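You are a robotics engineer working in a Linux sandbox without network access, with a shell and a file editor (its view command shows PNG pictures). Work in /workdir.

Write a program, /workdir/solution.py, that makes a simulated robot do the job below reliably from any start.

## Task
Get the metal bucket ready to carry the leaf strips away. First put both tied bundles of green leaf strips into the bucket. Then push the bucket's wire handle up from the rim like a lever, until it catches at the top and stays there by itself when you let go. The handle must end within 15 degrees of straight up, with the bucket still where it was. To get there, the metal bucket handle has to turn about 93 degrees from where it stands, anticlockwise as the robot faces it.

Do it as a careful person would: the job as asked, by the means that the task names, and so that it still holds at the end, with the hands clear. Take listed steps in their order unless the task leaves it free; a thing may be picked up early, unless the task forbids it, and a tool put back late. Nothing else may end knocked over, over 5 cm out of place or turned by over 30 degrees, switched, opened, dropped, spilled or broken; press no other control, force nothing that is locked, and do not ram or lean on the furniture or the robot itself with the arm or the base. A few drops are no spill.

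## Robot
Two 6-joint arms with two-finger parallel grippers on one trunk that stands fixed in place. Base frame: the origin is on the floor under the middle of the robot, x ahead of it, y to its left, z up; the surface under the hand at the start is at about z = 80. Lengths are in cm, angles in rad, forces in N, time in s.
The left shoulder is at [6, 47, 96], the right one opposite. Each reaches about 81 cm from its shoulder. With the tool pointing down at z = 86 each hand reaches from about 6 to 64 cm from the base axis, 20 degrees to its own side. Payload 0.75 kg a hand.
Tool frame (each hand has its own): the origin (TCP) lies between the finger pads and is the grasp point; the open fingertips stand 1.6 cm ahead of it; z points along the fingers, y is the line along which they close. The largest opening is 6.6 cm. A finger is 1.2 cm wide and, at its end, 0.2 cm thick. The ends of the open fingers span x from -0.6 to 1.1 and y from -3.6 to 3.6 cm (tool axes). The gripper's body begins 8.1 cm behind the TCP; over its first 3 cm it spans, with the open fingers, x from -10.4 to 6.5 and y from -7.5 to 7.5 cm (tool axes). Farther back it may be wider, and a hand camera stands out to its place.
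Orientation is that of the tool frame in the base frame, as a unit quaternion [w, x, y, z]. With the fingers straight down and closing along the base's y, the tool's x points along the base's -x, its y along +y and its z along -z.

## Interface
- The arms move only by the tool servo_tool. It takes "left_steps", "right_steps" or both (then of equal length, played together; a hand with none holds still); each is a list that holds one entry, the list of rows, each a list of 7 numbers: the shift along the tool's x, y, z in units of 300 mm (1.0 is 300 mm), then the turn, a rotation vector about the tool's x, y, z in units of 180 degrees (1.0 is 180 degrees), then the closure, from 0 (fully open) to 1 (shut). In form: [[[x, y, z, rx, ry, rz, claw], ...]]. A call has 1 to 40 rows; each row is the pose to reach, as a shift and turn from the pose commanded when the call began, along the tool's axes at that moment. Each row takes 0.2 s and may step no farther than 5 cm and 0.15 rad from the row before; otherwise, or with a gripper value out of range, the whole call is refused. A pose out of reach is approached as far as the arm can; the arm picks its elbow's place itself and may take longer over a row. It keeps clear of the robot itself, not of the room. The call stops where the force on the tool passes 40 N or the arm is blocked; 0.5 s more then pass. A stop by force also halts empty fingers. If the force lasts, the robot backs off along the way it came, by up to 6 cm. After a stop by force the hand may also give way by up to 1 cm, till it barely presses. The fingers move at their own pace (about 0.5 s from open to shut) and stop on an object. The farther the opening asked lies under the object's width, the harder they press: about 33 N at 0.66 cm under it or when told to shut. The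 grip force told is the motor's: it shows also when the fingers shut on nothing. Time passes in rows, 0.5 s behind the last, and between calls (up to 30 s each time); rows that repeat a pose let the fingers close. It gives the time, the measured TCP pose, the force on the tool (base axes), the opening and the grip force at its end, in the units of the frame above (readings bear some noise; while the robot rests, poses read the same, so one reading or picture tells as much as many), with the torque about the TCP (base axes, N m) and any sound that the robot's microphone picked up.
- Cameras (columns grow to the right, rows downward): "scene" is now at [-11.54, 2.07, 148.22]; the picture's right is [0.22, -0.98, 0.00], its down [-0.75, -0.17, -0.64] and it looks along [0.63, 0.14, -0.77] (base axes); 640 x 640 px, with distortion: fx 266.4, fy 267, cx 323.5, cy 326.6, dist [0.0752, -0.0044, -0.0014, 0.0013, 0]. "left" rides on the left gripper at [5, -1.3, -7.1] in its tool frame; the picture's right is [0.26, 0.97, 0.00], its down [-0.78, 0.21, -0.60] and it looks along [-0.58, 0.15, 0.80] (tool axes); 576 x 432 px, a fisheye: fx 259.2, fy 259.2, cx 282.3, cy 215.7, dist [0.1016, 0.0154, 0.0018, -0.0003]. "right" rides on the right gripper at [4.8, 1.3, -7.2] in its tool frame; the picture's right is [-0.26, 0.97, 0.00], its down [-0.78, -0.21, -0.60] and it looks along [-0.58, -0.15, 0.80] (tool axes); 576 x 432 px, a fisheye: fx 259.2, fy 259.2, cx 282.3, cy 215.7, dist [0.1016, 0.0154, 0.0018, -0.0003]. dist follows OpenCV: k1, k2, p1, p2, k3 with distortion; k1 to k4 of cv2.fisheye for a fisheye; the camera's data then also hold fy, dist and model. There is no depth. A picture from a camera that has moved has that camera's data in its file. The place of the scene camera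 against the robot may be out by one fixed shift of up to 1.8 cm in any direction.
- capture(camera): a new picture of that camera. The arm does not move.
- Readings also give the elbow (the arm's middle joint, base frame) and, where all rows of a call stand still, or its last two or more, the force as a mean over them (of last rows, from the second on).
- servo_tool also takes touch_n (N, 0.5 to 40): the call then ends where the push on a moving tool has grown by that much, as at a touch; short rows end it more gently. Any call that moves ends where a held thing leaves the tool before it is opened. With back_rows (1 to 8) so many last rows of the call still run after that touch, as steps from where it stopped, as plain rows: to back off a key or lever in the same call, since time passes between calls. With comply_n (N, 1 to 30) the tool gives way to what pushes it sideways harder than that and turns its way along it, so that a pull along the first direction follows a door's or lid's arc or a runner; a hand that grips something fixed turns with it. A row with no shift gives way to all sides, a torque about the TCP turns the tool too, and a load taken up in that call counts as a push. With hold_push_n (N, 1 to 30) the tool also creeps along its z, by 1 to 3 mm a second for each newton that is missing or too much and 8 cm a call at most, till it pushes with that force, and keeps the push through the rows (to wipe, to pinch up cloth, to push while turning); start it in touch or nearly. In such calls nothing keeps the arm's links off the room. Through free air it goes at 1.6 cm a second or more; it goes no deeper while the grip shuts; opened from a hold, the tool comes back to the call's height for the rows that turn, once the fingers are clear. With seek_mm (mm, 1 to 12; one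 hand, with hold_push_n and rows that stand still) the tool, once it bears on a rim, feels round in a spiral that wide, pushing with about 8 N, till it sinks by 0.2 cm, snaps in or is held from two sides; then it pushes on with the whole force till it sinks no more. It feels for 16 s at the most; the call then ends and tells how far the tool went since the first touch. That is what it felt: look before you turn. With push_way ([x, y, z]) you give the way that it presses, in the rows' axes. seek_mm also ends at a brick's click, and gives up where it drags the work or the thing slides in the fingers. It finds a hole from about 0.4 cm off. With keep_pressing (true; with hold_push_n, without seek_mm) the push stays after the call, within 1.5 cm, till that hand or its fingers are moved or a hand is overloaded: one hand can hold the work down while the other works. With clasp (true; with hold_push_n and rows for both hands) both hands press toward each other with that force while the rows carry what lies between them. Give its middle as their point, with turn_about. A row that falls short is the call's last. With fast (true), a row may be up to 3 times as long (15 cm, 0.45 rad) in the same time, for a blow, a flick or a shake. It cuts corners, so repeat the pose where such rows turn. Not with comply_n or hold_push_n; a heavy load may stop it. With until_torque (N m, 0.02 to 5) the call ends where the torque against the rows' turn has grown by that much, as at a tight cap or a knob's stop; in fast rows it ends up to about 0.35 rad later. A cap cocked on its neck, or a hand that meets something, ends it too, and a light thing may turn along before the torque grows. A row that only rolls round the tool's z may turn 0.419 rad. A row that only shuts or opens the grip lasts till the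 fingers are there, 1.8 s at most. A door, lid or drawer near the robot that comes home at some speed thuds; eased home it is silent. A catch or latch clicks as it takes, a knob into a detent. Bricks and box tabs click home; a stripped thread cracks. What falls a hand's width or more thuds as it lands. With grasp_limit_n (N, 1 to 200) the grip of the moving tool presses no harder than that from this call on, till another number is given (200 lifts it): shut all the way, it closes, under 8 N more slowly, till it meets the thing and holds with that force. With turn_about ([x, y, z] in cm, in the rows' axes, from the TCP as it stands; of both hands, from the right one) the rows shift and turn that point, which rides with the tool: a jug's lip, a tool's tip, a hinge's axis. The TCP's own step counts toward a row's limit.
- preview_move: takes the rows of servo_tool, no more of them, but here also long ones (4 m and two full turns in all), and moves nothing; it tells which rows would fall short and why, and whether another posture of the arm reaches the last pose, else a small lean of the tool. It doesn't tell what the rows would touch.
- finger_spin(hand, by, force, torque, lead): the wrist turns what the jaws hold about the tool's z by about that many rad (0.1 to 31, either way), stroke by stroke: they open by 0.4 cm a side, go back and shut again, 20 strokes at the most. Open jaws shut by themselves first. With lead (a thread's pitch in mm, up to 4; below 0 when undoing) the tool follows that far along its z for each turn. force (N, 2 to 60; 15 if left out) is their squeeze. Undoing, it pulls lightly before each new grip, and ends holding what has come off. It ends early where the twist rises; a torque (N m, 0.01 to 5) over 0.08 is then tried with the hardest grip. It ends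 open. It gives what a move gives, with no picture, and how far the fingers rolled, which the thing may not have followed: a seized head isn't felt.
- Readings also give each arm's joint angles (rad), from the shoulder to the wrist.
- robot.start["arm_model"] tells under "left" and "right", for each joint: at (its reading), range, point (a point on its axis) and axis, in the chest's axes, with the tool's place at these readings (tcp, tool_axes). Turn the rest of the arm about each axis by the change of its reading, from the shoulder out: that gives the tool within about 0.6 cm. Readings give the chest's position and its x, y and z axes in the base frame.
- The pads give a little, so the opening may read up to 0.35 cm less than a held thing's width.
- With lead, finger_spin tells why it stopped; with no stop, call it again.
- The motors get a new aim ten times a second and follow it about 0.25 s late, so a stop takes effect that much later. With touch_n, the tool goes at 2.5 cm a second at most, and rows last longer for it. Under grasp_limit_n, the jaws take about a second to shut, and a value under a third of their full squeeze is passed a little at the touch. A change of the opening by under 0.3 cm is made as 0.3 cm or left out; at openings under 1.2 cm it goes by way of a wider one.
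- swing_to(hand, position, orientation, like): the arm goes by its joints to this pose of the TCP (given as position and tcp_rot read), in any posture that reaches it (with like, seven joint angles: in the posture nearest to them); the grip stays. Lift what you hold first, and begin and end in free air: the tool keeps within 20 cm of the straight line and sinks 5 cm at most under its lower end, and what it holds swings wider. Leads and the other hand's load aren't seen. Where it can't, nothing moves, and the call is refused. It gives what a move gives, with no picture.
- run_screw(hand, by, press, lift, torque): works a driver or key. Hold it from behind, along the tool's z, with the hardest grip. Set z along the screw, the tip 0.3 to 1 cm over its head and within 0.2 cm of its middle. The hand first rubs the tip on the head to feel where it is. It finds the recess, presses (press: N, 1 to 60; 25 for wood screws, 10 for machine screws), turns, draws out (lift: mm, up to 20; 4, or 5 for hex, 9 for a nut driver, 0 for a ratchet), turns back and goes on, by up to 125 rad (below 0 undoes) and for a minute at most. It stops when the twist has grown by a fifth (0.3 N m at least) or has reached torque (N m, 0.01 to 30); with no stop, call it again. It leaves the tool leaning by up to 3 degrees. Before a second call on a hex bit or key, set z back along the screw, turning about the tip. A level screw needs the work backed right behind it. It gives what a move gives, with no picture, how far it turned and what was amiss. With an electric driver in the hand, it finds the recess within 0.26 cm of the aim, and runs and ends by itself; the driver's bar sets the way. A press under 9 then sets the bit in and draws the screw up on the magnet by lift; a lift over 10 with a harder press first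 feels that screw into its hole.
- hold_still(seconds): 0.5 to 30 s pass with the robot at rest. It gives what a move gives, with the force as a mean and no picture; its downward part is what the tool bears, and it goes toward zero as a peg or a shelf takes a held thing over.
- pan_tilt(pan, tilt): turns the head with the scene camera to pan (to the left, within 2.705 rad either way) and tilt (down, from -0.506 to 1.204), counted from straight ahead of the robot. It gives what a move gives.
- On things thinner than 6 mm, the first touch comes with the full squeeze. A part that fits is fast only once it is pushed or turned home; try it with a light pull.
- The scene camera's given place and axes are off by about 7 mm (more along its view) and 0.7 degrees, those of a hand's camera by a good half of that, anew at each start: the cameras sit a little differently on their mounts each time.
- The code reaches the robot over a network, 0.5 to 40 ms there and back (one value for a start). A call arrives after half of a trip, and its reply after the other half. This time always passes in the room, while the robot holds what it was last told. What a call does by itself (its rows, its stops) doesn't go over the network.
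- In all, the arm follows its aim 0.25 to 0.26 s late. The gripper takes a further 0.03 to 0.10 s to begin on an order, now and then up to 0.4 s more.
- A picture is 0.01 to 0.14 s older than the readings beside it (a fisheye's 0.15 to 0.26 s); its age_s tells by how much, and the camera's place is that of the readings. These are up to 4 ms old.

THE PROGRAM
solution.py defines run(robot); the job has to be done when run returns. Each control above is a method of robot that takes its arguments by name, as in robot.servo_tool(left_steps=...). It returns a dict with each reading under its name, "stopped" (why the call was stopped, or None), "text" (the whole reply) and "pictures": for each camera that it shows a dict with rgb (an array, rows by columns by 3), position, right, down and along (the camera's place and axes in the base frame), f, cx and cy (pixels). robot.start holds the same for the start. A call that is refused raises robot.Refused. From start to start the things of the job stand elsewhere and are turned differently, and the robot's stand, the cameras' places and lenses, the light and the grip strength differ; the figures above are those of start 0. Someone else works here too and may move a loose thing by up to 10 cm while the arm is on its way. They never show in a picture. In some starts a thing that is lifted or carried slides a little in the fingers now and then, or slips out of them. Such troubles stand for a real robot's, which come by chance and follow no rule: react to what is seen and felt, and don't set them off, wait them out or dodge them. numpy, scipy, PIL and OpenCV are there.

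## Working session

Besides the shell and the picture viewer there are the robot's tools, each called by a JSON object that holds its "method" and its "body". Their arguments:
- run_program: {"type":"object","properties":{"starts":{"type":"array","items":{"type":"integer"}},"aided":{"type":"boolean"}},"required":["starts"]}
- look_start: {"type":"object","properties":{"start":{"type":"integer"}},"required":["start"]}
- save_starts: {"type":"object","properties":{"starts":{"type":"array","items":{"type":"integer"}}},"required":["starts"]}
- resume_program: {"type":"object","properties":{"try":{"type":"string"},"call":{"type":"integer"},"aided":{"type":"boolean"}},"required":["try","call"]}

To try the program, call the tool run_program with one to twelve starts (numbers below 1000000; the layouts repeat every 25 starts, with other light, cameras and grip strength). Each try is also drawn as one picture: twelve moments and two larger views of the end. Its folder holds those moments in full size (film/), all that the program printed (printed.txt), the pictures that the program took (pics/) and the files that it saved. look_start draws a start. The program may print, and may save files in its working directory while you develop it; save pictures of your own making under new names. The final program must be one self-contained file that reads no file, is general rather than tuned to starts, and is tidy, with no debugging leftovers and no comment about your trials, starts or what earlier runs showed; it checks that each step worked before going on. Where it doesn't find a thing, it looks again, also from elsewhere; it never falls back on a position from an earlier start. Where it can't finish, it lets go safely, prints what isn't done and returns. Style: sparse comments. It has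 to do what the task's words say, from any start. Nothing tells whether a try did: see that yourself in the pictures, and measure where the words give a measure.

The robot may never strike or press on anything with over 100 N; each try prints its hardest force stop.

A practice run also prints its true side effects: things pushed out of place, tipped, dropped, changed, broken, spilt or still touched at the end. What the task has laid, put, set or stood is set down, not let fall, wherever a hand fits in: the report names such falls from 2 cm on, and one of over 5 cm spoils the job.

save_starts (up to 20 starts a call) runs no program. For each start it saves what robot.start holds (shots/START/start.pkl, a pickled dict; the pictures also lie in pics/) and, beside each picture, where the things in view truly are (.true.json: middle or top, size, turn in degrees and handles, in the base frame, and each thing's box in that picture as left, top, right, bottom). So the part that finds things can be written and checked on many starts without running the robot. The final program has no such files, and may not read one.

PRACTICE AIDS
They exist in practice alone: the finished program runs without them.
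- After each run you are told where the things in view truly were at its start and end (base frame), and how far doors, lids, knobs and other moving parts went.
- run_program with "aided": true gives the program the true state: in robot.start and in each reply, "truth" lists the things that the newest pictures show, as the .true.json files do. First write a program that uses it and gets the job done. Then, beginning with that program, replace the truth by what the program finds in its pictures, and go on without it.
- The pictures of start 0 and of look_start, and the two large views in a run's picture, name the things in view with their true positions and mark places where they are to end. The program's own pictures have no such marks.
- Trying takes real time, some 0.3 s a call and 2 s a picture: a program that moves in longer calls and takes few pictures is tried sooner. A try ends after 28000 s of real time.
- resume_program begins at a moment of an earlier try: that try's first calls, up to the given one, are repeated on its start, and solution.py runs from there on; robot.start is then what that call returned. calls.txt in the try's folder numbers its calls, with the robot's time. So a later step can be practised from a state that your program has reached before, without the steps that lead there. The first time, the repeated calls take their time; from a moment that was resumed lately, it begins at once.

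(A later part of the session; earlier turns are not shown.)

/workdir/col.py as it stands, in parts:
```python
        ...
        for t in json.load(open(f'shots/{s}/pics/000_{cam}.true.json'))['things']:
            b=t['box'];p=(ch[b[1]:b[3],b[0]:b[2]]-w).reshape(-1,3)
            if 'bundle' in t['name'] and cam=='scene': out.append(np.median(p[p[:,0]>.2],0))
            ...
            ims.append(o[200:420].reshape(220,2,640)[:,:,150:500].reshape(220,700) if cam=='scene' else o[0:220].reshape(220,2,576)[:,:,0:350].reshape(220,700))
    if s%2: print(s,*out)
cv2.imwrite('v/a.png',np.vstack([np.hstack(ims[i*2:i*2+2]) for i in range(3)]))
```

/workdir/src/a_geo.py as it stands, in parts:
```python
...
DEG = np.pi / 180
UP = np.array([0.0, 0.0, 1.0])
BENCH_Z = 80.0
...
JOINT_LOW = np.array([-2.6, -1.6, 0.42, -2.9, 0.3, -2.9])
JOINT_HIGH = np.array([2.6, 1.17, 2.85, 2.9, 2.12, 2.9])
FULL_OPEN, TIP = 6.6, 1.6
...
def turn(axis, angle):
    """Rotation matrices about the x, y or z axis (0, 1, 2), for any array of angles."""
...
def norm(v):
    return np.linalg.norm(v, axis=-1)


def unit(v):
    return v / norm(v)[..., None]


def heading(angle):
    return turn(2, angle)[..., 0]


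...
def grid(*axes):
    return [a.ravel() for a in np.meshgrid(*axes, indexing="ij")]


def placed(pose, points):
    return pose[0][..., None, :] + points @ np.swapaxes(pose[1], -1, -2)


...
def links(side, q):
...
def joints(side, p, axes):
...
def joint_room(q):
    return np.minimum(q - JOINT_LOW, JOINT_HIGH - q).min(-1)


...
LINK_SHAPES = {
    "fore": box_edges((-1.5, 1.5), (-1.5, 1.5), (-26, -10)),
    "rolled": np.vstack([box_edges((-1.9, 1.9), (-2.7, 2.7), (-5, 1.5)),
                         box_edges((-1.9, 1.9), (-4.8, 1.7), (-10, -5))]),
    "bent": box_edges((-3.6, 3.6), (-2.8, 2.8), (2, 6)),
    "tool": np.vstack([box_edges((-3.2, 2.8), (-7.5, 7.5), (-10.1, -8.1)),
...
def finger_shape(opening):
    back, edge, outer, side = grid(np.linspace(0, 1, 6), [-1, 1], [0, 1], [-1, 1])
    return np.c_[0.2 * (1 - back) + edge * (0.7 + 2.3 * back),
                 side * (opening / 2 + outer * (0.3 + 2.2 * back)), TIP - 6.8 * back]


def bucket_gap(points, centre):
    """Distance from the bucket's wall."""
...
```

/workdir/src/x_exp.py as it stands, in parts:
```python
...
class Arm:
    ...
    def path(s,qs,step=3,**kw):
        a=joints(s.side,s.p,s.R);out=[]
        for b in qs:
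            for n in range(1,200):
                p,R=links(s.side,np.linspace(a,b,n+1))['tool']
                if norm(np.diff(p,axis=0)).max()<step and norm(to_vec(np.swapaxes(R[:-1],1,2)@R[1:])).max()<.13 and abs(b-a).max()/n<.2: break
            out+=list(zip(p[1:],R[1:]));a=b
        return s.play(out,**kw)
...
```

View /workdir/v/a.png

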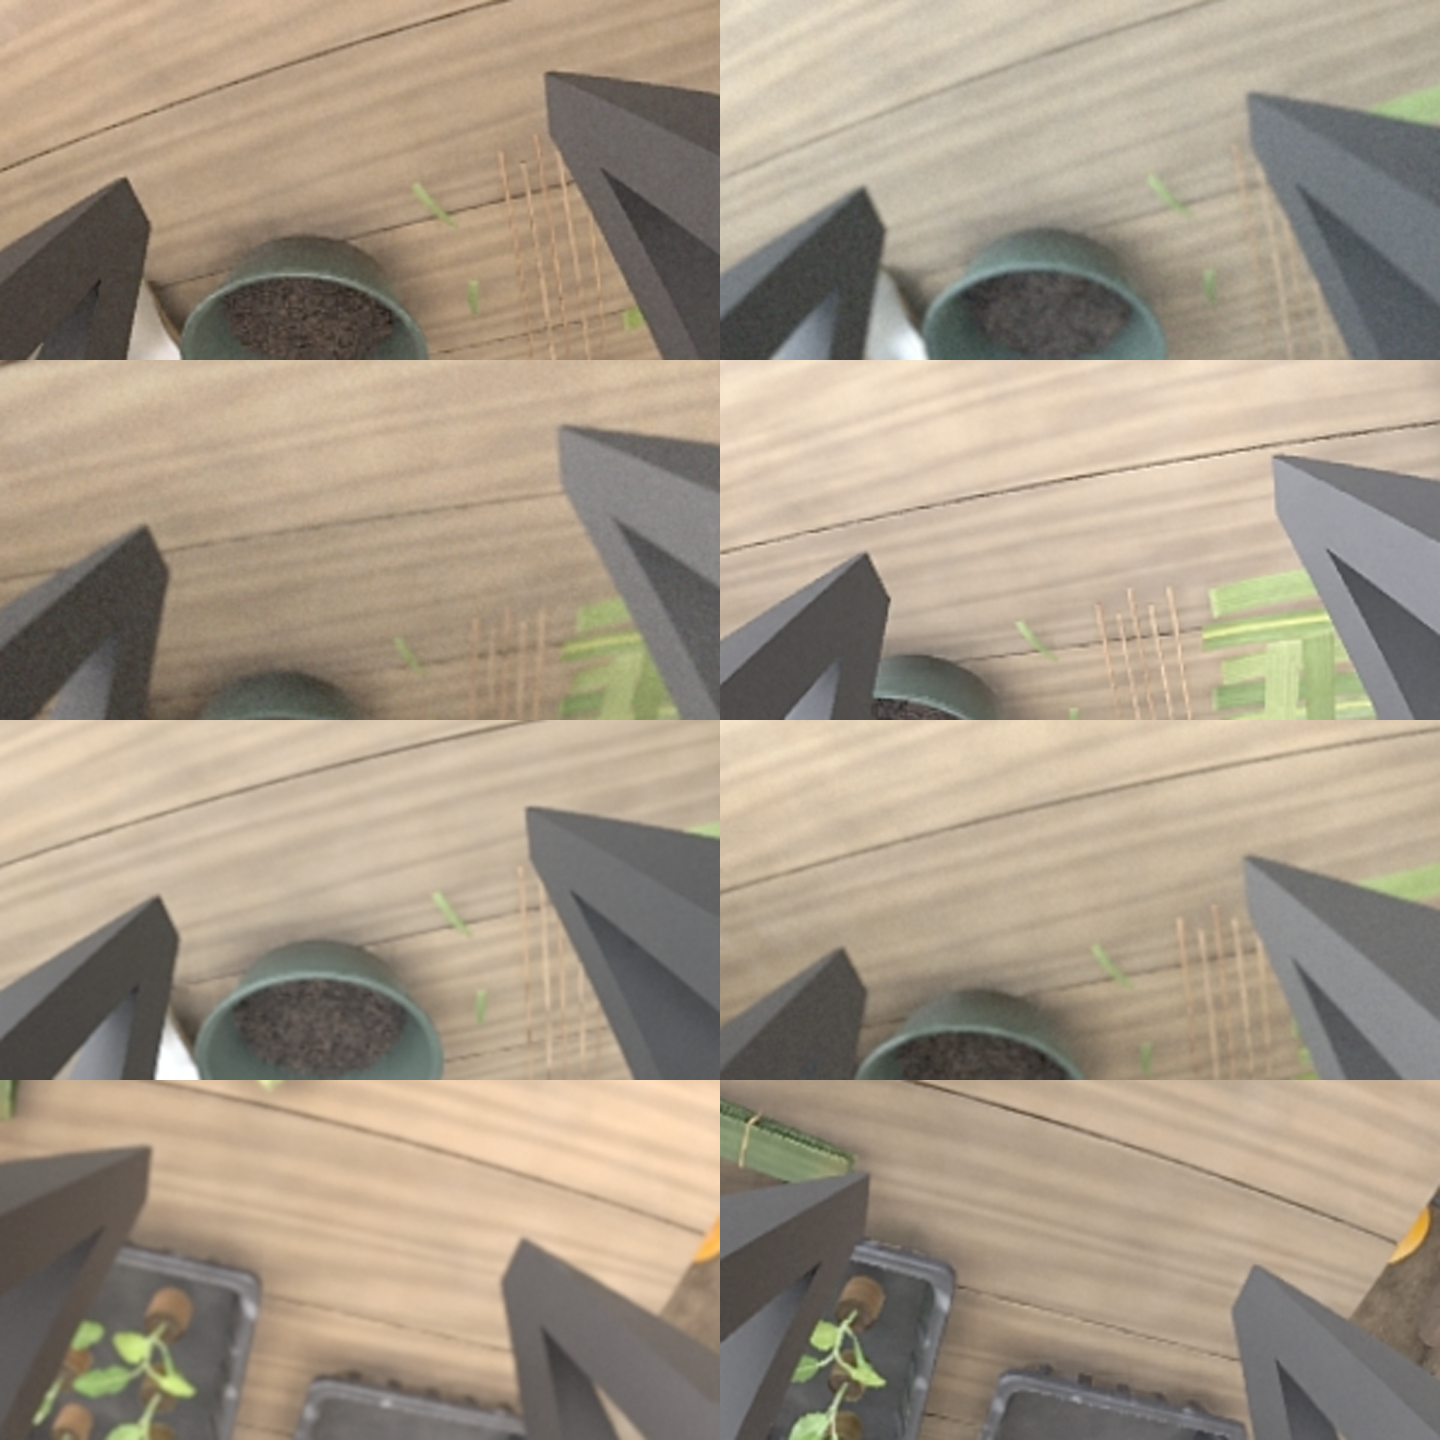

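```bash
cd /workdir; sed -i "s/b=t\['box'\];/b=t.get('box',[0,0,5,5]);/; s/if s%2: print/if s%3==1: print/" col.py; python3 col.py | tail -n +2
cat > feas.py <<'E'
import sys,json;sys.path.insert(0,'src')
from a_geo import *
JOINT_LOW[5]=-3;JOINT_HIGH[5]=3
def boxd(P,c,h): return norm(np.maximum(abs(P-c)-h,0))
for s in range(25):
    T=json.load(open(f'shots/{s}/pics/000_scene.true.json'))['things']
    c=np.array([t for t in T if t['name']=='metal bucket'][0]['centre'][:2]);out=[]
    for b in [t for t in T if 'bundle' in t['name']]:
        e,tau,lean=grid([0,np.pi],np.arange(0,45,5)*DEG,np.arange(-25,26,5)*DEG)
        yaw=b['yaw']*DEG+e
        R=turn(2,yaw)@turn(0,lean)@turn(1,np.pi+tau);p=np.array(b['centre'])+heading(yaw)*5.8-R[...,2]*.9
        g=9
        for dz in (0,5):
            q=joints('left',p+UP*dz,R);F=links('left',q)
            P=np.concatenate([placed(F[k],sh) for k,sh in LINK_SHAPES.items()]+[placed(F['tool'],finger_shape(6))],-2)
            d=np.minimum(bucket_gap(P,c),np.minimum(boxd(P,np.r_[c+[30.5,35.5],82.5],[16,12,2.5])+1,boxd(P,np.r_[c+[30.5,35.5],86],[11.5,9,6.5])))
            d=np.minimum(d.min(-1),placed(F['tool'],LINK_SHAPES['tool'])[...,2].min(-1)-80)
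            g=np.minimum(g,np.where(joint_room(q)>0,d,-1))
        o=f"{b['centre'][:2]} {b['yaw']:5.0f}:"
        for L in (0,10,25):
            ok=(g>2)&(abs(lean)<=L*DEG+.01);o+=' %3d'%(round(tau[ok].max()/DEG) if ok.any() else -1)
        out.append(o)
    print('%2d'%s,'D%.0f'%norm(c-[6,47]),*out,sep=' | ')
E
python3 feas.py
```

```text
1 s [-0.12 -0.22  4.83] [ 0.27 -0.25  0.09] K [ 0.18  0.24 -0.21] [ 0.26 -0.13 -0.2 ] l [-0.1  -0.15  5.05]
4 s [-0.14 -0.18  4.95] [ 0.25 -0.28  0.1 ] K [ 0.17  0.24 -0.31] [ 0.28 -0.15 -0.17] l [-0.16 -0.2   5.24]
7 s [-0.12 -0.19  4.79] [ 0.26 -0.27  0.18] K [ 0.17  0.23 -0.23] [ 0.29 -0.16 -0.13] l [-0.15 -0.24  4.84]
10 s [-0.23 -0.24  4.76] [ 0.27 -0.25  0.05] K [ 0.18  0.23 -0.21] [ 0.26 -0.15 -0.19] l [-0.2  -0.25  4.91]
13 s [-0.22 -0.22  4.81] [ 0.26 -0.24  0.14] K [ 0.17  0.24 -0.22] [ 0.27 -0.15 -0.05] l [-0.18 -0.18  5.06]
16 s [-0.17 -0.19  4.76] [ 0.26 -0.26  0.19] K [ 0.17  0.24 -0.21] [ 0.27 -0.15 -0.03] l [-0.15 -0.2   5.1 ]
19 s [-0.18 -0.23  4.8 ] [ 0.28 -0.24  0.11] K [ 0.18  0.24 -0.25] [ 0.29 -0.14 -0.06] l [-0.17 -0.22  4.98]
22 s [-0.15 -0.21  4.88] [ 0.26 -0.24  0.24] K [ 0.17  0.23 -0.15] [ 0.27 -0.15 -0.35] l [-0.11 -0.2   4.98]
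 0 | D57 | [31.1, 37.6]  -129:  40  40  40 | [35.6, 23.3]   173:  40  40  40
 1 | D57 | [37.0, 41.7]   161:  15  35  35 | [44.1, 16.6]  -170:  -1  -1  -1
 2 | D57 | [36.7, 32.1]  -150:  40  40  40 | [42.1, 16.6]  -174:   0   0  10
 3 | D57 | [34.6, 33.5]   105:  40  40  40 | [46.0, 27.8]   -98:  -1  -1  -1
 4 | D64 | [44.3, 35.5]    28:  40  40  40 | [44.3, 19.7]   170:  40  40  40
 5 | D59 | [46.8, 41.4]  -129:  40  40  40 | [47.3, 26.8]  -173:  40  40  40
 6 | D60 | [38.8, 36.6]    25:  40  40  40 | [42.6, 21.9]   -67:  40  40  40
 7 | D53 | [34.8, 45.1]    80:  40  40  40 | [38.3, 25.7]   128:  40  40  40
 8 | D60 | [40.1, 32.7]   105:  40  40  40 | [45.0, 21.0]     0:  40  40  40
 9 | D60 | [34.9, 40.3]   -36:  35  40  40 | [39.4, 20.6]   -37:  -1  20  35
10 | D60 | [41.1, 36.7]    93:  40  40  40 | [40.6, 18.5]     2:  40  40  40
11 | D59 | [50.5, 42.3]    93:  40  40  40 | [42.2, 25.4]    44:  35  40  40
12 | D63 | [47.2, 33.3]   -16:  -1  25  35 | [41.7, 23.0]  -170:  40  40  40
13 | D60 | [38.6, 41.1]   -87:  40  40  40 | [35.8, 16.8]   173:  40  40  40
14 | D69 | [38.8, 31.1]   174:  40  40  40 | [42.9, 12.6]  -174:  40  40  40
15 | D60 | [37.3, 29.0]    10:  40  40  40 | [40.4, 17.6]    12:  -1  40  40
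16 | D53 | [28.9, 46.2]    11:  30  30  35 | [35.1, 24.4]    20:  10  40  40
17 | D53 | [43.0, 39.9]   113:  40  40  40 | [38.4, 24.7]  -152:  -1   0   5
18 | D60 | [41.4, 35.4]   -62:  40  40  40 | [45.8, 19.3]   166:  40  40  40
19 | D53 | [42.8, 41.3]   -54:  40  40  40 | [29.9, 28.5]   -80:  40  40  40
20 | D60 | [36.5, 43.3]   140:  40  40  40 | [37.7, 23.8]   177:  40  40  40
21 | D60 | [35.7, 37.1]   -53:  40  40  40 | [39.4, 22.1]    28:  15  40  40
22 | D57 | [31.5, 42.6]   104:  40  40  40 | [47.2, 28.5]   -90:  -1  -1  -1
23 | D57 | [31.4, 33.6]    64:  40  40  40 | [33.0, 18.9]  -176:  40  40  40
24 | D59 | [40.0, 47.2]  -102:  40  40  40 | [40.3, 29.0]   168:  40  40  40[ WARN:0@1.520] global loadsave.cpp:1063 imwrite_ Unsupported depth image for selected encoder is fallbacked to CV_8U.
```

```bash
cd /workdir
cat > src/b_vision.py <<'E'


# ---------------------------------------------------------------- pictures

class View:
    """A picture with its camera, and maps of how green and how grey it is beside the bench."""

    def __init__(self, picture, wood=None, shift=0.0):
        self.lens = picture
        self.eye = np.asarray(picture["position"], float) + shift
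        self.axes = Rotation.from_matrix(
            np.array([picture[k] for k in ("right", "down", "along")]).T).as_matrix()
        rgb = cv2.GaussianBlur(np.asarray(picture["rgb"], np.float32), (0, 0), 0.8)
        r, g, b = np.moveaxis(np.log(rgb + 10), -1, 0)
        self.light = np.log(rgb.mean(-1) + 40)
        self.shown = (rgb.max(-1) > 6).astype(np.float32)
        self.wood = self.bench_tint(g - r, b - g) if wood is None else wood
        u, v = g - r - self.wood[0], b - g - self.wood[1]
        self.green = np.clip(np.minimum(2.4 * u - 1.7 * v, 4.5 * u), 0, 1).astype(np.float32)
        self.grey = np.clip(2.0 * u + 2.7 * v, 0, 1).astype(np.float32)

    def bench_tint(self, u, v):
        pixels = self.project(np.stack(grid(range(32, 50), range(-60, 61), BENCH_Z), -1))
        pixels = pixels[self.sample(self.shown, pixels) > 0.5]
        u, v = self.sample(u, pixels), self.sample(v, pixels)
        brown = u < np.percentile(u, 15) + 0.06
        return np.median(u[brown]), np.median(v[brown])

    def project(self, points):
        x, y, z = np.moveaxis((points - self.eye) @ self.axes, -1, 0)
        lens = self.lens
        k = lens.get("dist", np.zeros(5))
        if lens.get("model") == "fisheye":
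            r = np.hypot(x, y) + 1e-9
            t = np.arctan2(r, z)
            scale = t * np.polyval([k[3], k[2], k[1], k[0], 1], t * t) / r
            x, y = x * scale, y * scale
        else:
            z = np.maximum(z, 0.4 * np.hypot(x, y))
            x, y = x / z, y / z
            r = x * x + y * y
            scale = np.polyval([k[4], k[1], k[0], 1], r)
            x, y = (x * scale + 2 * k[2] * x * y + k[3] * (r + 2 * x * x),
                    y * scale + 2 * k[3] * x * y + k[2] * (r + 2 * y * y))
        return np.stack([lens["f"] * x + lens["cx"], lens.get("fy", lens["f"]) * y + lens["cy"]], -1)

    @staticmethod
    def sample(image, pixels):
        return ndimage.map_coordinates(image, [pixels[..., 1], pixels[..., 0]], order=1)

    def cover(self, points, margin=2):
        """Leave out what a convex body with these points hides."""
        hull = cv2.convexHull(np.rint(self.project(points)).astype(np.int32))
        cv2.fillConvexPoly(self.shown, hull, 0)
        cv2.polylines(self.shown, [hull], True, 0, 2 * margin)

    def across(self, pose, points, tangents):
        """Pixels of an outline and its normals there, which point out of the body."""
        pixels = self.project(placed(pose, points))
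        run = unit(self.project(placed(pose, points + 0.05 * tangents)) - pixels)
        return pixels, np.stack([-run[..., 1], run[..., 0]], -1)


def snap(view, image, outline, pose_of, start, mean, spread, reaches, step):
    """Pull a model's outline onto the edges where image falls by more than step.

    Returns the model's parameters and the share of its visible outline that lies on an edge.
    """
    x, share = np.array(start, float), 0.0
    for reach in reaches:
        pose = pose_of(x)
        points, tangents = outline((view.eye - pose[0]) @ pose[1])
        pixels, normals = view.across(pose, points, tangents)
        offsets = np.arange(-reach - 2, reach + 2.1, 0.5)
        probes = pixels[:, None] + offsets[:, None] * normals[:, None]
        values, shown = view.sample(image, probes), view.sample(view.shown, probes) > 0.99
        fall = sum(values[:, k:k - 8] - np.roll(values, k, 1)[:, 8:] for k in range(3)) / 3
        fall *= shown[:, :-8] & shown[:, 8:]
        offsets = offsets[4:-4]
        best = (fall * (1 - 0.4 * (offsets / reach) ** 2)).argmax(1)
        found = (fall.max(1) > step) & (abs(offsets[best]) < reach)
        if found.sum() < 10:
            return x, 0.0
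        edges = (pixels + offsets[best, None] * normals)[found]
        points, normals = points[found], normals[found]

        def misses(y):
            return ((view.project(placed(pose_of(y), points)) - edges) * normals).sum(-1)

        def residuals(y):
            miss = misses(y)
            return np.r_[miss / np.sqrt(1 + abs(miss) / (0.2 * reach)) / 3, (y - mean) / spread]

        x = least_squares(residuals, x, x_scale=spread, max_nfev=15).x
        share = (abs(misses(x)) < 0.6 * reach).sum() / max(shown.all(1).sum(), found.sum())
        view.debug = (points, normals, edges)
    return x, share


def polyline(corners, spacing):
    points, tangents = [], []
    for a, b in corners:
        count = max(2, int(norm(b - a) / spacing))
        points.append(a + (b - a) * (np.arange(count)[:, None] + 0.5) / count)
        tangents.append(np.tile(unit(b - a), (count, 1)))
    return np.vstack(points), np.vstack(tangents)
E
cat > fing.py <<'E'
exec(open('src/a_geo.py').read()+open('src/b_vision.py').read())
import pickle
np.set_printoptions(precision=3,suppress=True,linewidth=200)
def quat_R(q): return Rotation.from_quat([q[1],q[2],q[3],q[0]]).as_matrix()
def model(s,w):
    xa,xb,th,ax,ay,bx,by,y0=s;P=[];T=[]
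    for sd in (1,-1):
        h=w/2+y0
        c=np.array([[xa+3*ax,h+th+3*ay,TIP-3],[xa,h+th,TIP],[xa,h,TIP],[xb,h,TIP],[xb+3*bx,h+3*by,TIP-3]])*[1,sd,1]
        for (i,j),n in (((0,1),15),((2,3),8),((3,4),15)):
            P.append(c[i]+(c[j]-c[i])*np.linspace(.1,.9,n)[:,None]);T.append(np.tile(sd*unit(c[j]-c[i]),(n,1)))
    return np.vstack(P),np.vstack(T)
s=np.array([1.0,-.4,.15,.3,.3,-.35,0,0])
V=[]
for n in range(25):
    d=pickle.load(open(f'shots/{n}/start.pkl','rb'))
    for c in ('left','right'):
        v=View(d['pictures'][c]);R=quat_R(d[c+'_tcp_rot']);v.eye=(v.eye-d[c+'_position'])@R;v.axes=R.T@v.axes;v.w=d[c+'_width'];v.im=v.grey-v.light;V.append(v)
for it in range(3):
    X=[];D=[];SH=[]
    for v in V:
        P,T=model(s,v.w);G=np.stack(grid(*[np.arange(-.9,1,.15)]*3),-1)
        px,nm=v.across((G,np.eye(3)),P,T);sc=(v.sample(v.im,px-3*nm)-v.sample(v.im,px+3*nm)).clip(-.8,.8).mean(1)
        x,sh=snap(v,v.im,lambda e:(P,T),lambda x:(x,np.eye(3)),G[sc.argmax()],0,np.ones(3)*.5,(8,4,3),.15)
        p,n_,e=v.debug;idx=[norm(P-q).argmin() for q in p];X.append(x);D.append((idx,n_,e));SH.append(sh)
    def res(z):
        Xs=z[8:].reshape(-1,3)
        return np.concatenate([((v.project(model(z[:8],v.w)[0][i]+x)-e)*n_).sum(1) for v,x,(i,n_,e) in zip(V,Xs,D)]+[z[8:]/.3*.5,[z[7]*300]])
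    r=least_squares(res,np.r_[s,np.ravel(X)],loss='soft_l1',max_nfev=8);s=r.x[:8];X=r.x[8:].reshape(-1,3)
    print(s,np.median(abs(r.fun)),min(SH),X[::2].mean(0),X[1::2].mean(0),X.std(0),abs(X).max(0))
E
time python3 fing.py
```

```text
[ 1.021 -0.316  0.188  0.251  0.347 -0.295  0.03  -0.01 ] 0.416207833113824 0.42105263157894735 [ 0.054 -0.1   -0.39 ] [-0.259  0.063 -0.577] [0.321 0.218 0.259] [0.918 0.741 0.89 ]
[ 0.752 -0.433  0.332  0.225  0.388 -0.341  0.076  0.113] 0.3053561418731654 0.4342105263157895 [ 0.121 -0.029  0.044] [-0.16  -0.067 -0.246] [0.361 0.194 0.326] [0.892 0.709 0.981]
[ 0.795 -0.195  0.332  0.219  0.397 -0.372  0.102  0.01 ] 0.24390237361203165 0.618421052631579 [ 0.123 -0.08  -0.002] [-0.169 -0.067 -0.231] [0.363 0.186 0.344] [0.939 0.731 0.825]
real	0m56.670s
user	0m57.710s
sys	0m0.806s
```

```bash
cd /workdir; python3 - <<'E'
t=open('fing.py').read()
t=t.replace("s=np.array([1.0,-.4,.15,.3,.3,-.35,0,0])","s=np.array([.85,-.35,.2,.25,.38,-.35,0.05,0])").replace("range(3):\n    X","range(4):\n    X").replace("np.arange(-.9,1,.15)","np.arange(-1.05,1.1,.15)")
t=t.replace("loss='soft_l1',max_nfev=8)","loss='cauchy',max_nfev=25,jac_sparsity=SP,x_scale='jac',tr_options=dict(atol=1e-10,btol=1e-10,maxiter=2000))")
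t=t.replace("    r=least_sq","""    SP=np.zeros((sum(len(d[0]) for d in D)+151,158));k=0
    for j,d in enumerate(D): SP[k:k+len(d[0]),:8]=1;SP[k:k+len(d[0]),8+3*j:11+3*j]=1;k+=len(d[0])
    SP[k:k+150,8:]=np.eye(150);SP[-1,7]=1
    r=least_sq""")
t+='''
print(np.round(SH,2))
ims=[]
for j in list(np.argsort(SH)[:2])+[29,33]:
    v=V[j];im=cv2.resize(v.lens['rgb'][...,::-1],None,fx=2,fy=2,interpolation=cv2.INTER_CUBIC)
    for u in v.project(model(s,v.w)[0]+X[j]): cv2.circle(im,tuple(((u+.5)*2).astype(int)),1,(0,0,255),-1)
    for u in v.project(finger_shape(v.w)+X[j]): cv2.circle(im,tuple(((u+.5)*2).astype(int)),2,(0,255,255),-1)
    ims.append(im[220:600,220:920])
cv2.imwrite('v/a.png',np.vstack([np.hstack(ims[i*2:i*2+2]) for i in range(2)]))
'''
open('fing.py','w').write(t)
E
time python3 fing.py
```

```text
[ 0.81  -0.208  0.275  0.22   0.41  -0.369  0.089  0.   ] 0.2517769898627286 0.5 [ 0.146 -0.078 -0.074] [-0.132 -0.049 -0.356] [0.358 0.187 0.348] [0.892 0.74  0.828]
[ 0.794 -0.161  0.267  0.214  0.416 -0.371  0.103 -0.   ] 0.23189477226455096 0.8026315789473685 [ 0.128 -0.087  0.049] [-0.169 -0.067 -0.167] [0.367 0.186 0.357] [0.949 0.737 0.95 ]
[ 0.789 -0.153  0.272  0.213  0.414 -0.366  0.103 -0.   ] 0.19474560779902933 0.8289473684210527 [ 0.124 -0.089  0.073] [-0.174 -0.068 -0.141] [0.368 0.187 0.36 ] [0.959 0.742 0.969]
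[ 0.788 -0.148  0.272  0.213  0.414 -0.366  0.103 -0.   ] 0.1019545134555835 0.8289473684210527 [ 0.124 -0.089  0.078] [-0.175 -0.068 -0.135] [0.368 0.186 0.359] [0.961 0.742 0.981]
[0.86 1.   0.95 1.   0.86 1.   0.88 0.99 0.95 1.   0.93 1.   0.96 1.   0.83 1.   0.95 0.96 0.89 1.   0.96 1.   0.97 1.   0.95 1.   0.91 1.   0.97 0.92 0.92 1.   0.88 1.   0.83 1.   0.95 1.   0.95
 1.   0.88 1.   0.96 0.96 0.91 0.97 0.96 0.96 0.96 1.  ]
real	0m40.517s
user	0m39.374s
sys	0m0.646s
```

View /workdir/v/a.png

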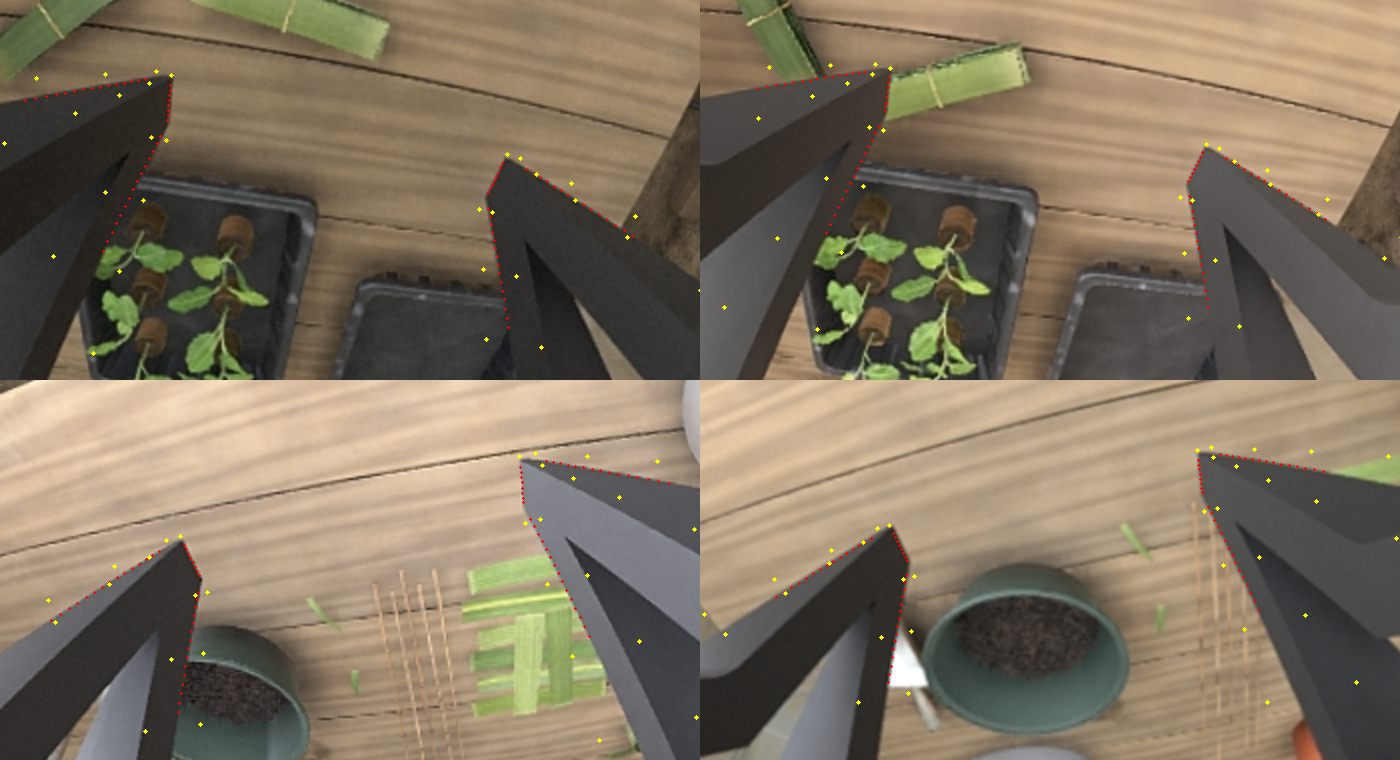

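```bash
cd /workdir && ls && cat src/a_geo.py
```

```text
arm0.py
camerr.py
col.py
depth.py
exp.py
fake.py
feas.py
fing.py
kin.py
ov.py
pics
runs
shots
solution.py
src
start0
summ.py
tab.py
v
"""Lay two leaf bundles in the bucket, then push the bucket's wire handle upright.

Lengths are in cm and angles in rad. A pose is (position, 3x3 axes) in the base frame.
"""
import itertools

import cv2
import numpy as np
from scipy import ndimage
from scipy.optimize import least_squares
from scipy.spatial.transform import Rotation

DEG = np.pi / 180
UP = np.array([0.0, 0.0, 1.0])

BENCH_Z = 80.0
BUNDLE = np.array([16.0, 3.6, 2.6])
FLOOR_Z, FOOT_R = BENCH_Z + 0.4, 10.0
RIM_Z, RIM_R, BEAD = BENCH_Z + 25.6, 13.4, 0.4
HINGE_Z, HANDLE_R, WIRE = BENCH_Z + 24.0, 14.6, 0.25
HANDLE_REST = 93 * DEG

SHOULDER = {"left": np.array([6.0, 47.0, 96.0]), "right": np.array([6.0, -47.0, 96.0])}
JOINT_SIGN = {"left": np.array([-1, 1, 1, -1, 1, -1]), "right": np.ones(6)}
UPPER_ARM, FOREARM, HAND = np.array([5.955, 0.0, 30.0]), 30.0, 19.97
# Narrower than the joints' ranges: a straight elbow or wrist is singular.
JOINT_LOW = np.array([-2.6, -1.6, 0.42, -2.9, 0.3, -2.9])
JOINT_HIGH = np.array([2.6, 1.17, 2.85, 2.9, 2.12, 2.9])
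FULL_OPEN, TIP = 6.6, 1.6


# ---------------------------------------------------------------- geometry

def turn(axis, angle):
    """Rotation matrices about the x, y or z axis (0, 1, 2), for any array of angles."""
    angle = np.asarray(angle, float)
    i, j = (axis + 1) % 3, (axis + 2) % 3
    m = np.zeros(angle.shape + (3, 3))
    m[..., axis, axis] = 1
    m[..., i, i] = m[..., j, j] = np.cos(angle)
    m[..., j, i] = np.sin(angle)
    m[..., i, j] = -m[..., j, i]
    return m


def from_vec(vector):
    return Rotation.from_rotvec(vector).as_matrix()


def to_vec(matrix):
    return Rotation.from_matrix(matrix).as_rotvec()


def norm(v):
    return np.linalg.norm(v, axis=-1)


def unit(v):
    return v / norm(v)[..., None]


def heading(angle):
    return turn(2, angle)[..., 0]


def bearing(v):
    return np.arctan2(v[..., 1], v[..., 0])


def grid(*axes):
    return [a.ravel() for a in np.meshgrid(*axes, indexing="ij")]


def placed(pose, points):
    return pose[0][..., None, :] + points @ np.swapaxes(pose[1], -1, -2)


def tool_axes(azimuth, pitch, roll=0.0):
    """The fingers point down, then swing up by pitch toward the azimuth."""
    return turn(2, azimuth) @ turn(1, np.pi - pitch) @ turn(2, roll)


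def links(side, q):
    q = np.moveaxis(q, -1, 0)
    upper = turn(2, q[0]) @ turn(1, q[1])
    fore = upper @ turn(1, q[2])
    rolled = fore @ turn(2, q[3])
    bent = rolled @ turn(1, q[4])
    tool = bent @ turn(2, q[5])
    wrist = SHOULDER[side] + upper @ UPPER_ARM + FOREARM * fore[..., 2]
    return {"fore": (wrist, fore), "rolled": (wrist, rolled), "bent": (wrist, bent),
            "tool": (wrist + HAND * tool[..., 2], tool)}


def joints(side, p, axes):
    wrist = p - HAND * axes[..., 2] - SHOULDER[side]
    upper, crook = norm(UPPER_ARM), np.arctan2(UPPER_ARM[0], UPPER_ARM[2])
    cos = np.clip((norm(wrist) ** 2 - upper ** 2 - FOREARM ** 2) / (2 * upper * FOREARM), -1, 1)
    bend = np.arccos(cos)
    lean = (np.arctan2(norm(wrist[..., :2]), wrist[..., 2])
            - np.arctan2(FOREARM * np.sin(bend), upper + FOREARM * cos))
    m = np.swapaxes(turn(2, bearing(wrist)) @ turn(1, lean + bend), -1, -2) @ axes
    return np.stack([bearing(wrist), lean - crook, bend + crook, bearing(m[..., 2]),
                     np.arccos(np.clip(m[..., 2, 2], -1, 1)),
                     np.arctan2(m[..., 2, 1], -m[..., 2, 0])], -1)


def joint_room(q):
    return np.minimum(q - JOINT_LOW, JOINT_HIGH - q).min(-1)


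def box_edges(*spans):
    ticks = [np.linspace(a, b, int(np.ceil((b - a) / 2)) + 1) for a, b in spans]
    points = np.array(list(itertools.product(*ticks)))
    return points[sum(np.isin(points[:, i], spans[i]) for i in range(3)) >= 2]


LINK_SHAPES = {
    "fore": box_edges((-1.5, 1.5), (-1.5, 1.5), (-26, -10)),
    "rolled": np.vstack([box_edges((-1.9, 1.9), (-2.7, 2.7), (-5, 1.5)),
                         box_edges((-1.9, 1.9), (-4.8, 1.7), (-10, -5))]),
    "bent": box_edges((-3.6, 3.6), (-2.8, 2.8), (2, 6)),
    "tool": np.vstack([box_edges((-3.2, 2.8), (-7.5, 7.5), (-10.1, -8.1)),
                       box_edges((-10.4, -6.4), (-2.2, 2.2), (-13.4, -9.4)),
                       box_edges((4.5, 6.5), (-2.3, 2.3), (-8.4, -6.4))]),
}
BUNDLE_SHAPE = box_edges(*[(-s / 2, s / 2) for s in BUNDLE])


def finger_shape(opening):
    back, edge, outer, side = grid(np.linspace(0, 1, 6), [-1, 1], [0, 1], [-1, 1])
    return np.c_[0.2 * (1 - back) + edge * (0.7 + 2.3 * back),
                 side * (opening / 2 + outer * (0.3 + 2.2 * back)), TIP - 6.8 * back]


def bucket_gap(points, centre):
    """Distance from the bucket's wall."""
    r = norm(points[..., :2] - centre) - FOOT_R
    z = points[..., 2] - BENCH_Z
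    dr, dz = RIM_R - FOOT_R, RIM_Z - BENCH_Z
    t = np.clip((r * dr + z * dz) / (dr * dr + dz * dz), 0, 1)
    return np.hypot(r - t * dr, z - t * dz) - BEAD


def bundle_pose(bundle):
    return np.r_[bundle[:2], BENCH_Z + BUNDLE[2] / 2], turn(2, bundle[2])


def wire_point(angle, along):
    """A point of the handle, from the hinge's middle; along is 0 at the handle's crown."""
    return HANDLE_R * np.stack(np.broadcast_arrays(
        np.sin(along), -np.cos(along) * np.sin(angle), np.cos(along) * np.cos(angle)), -1)
```

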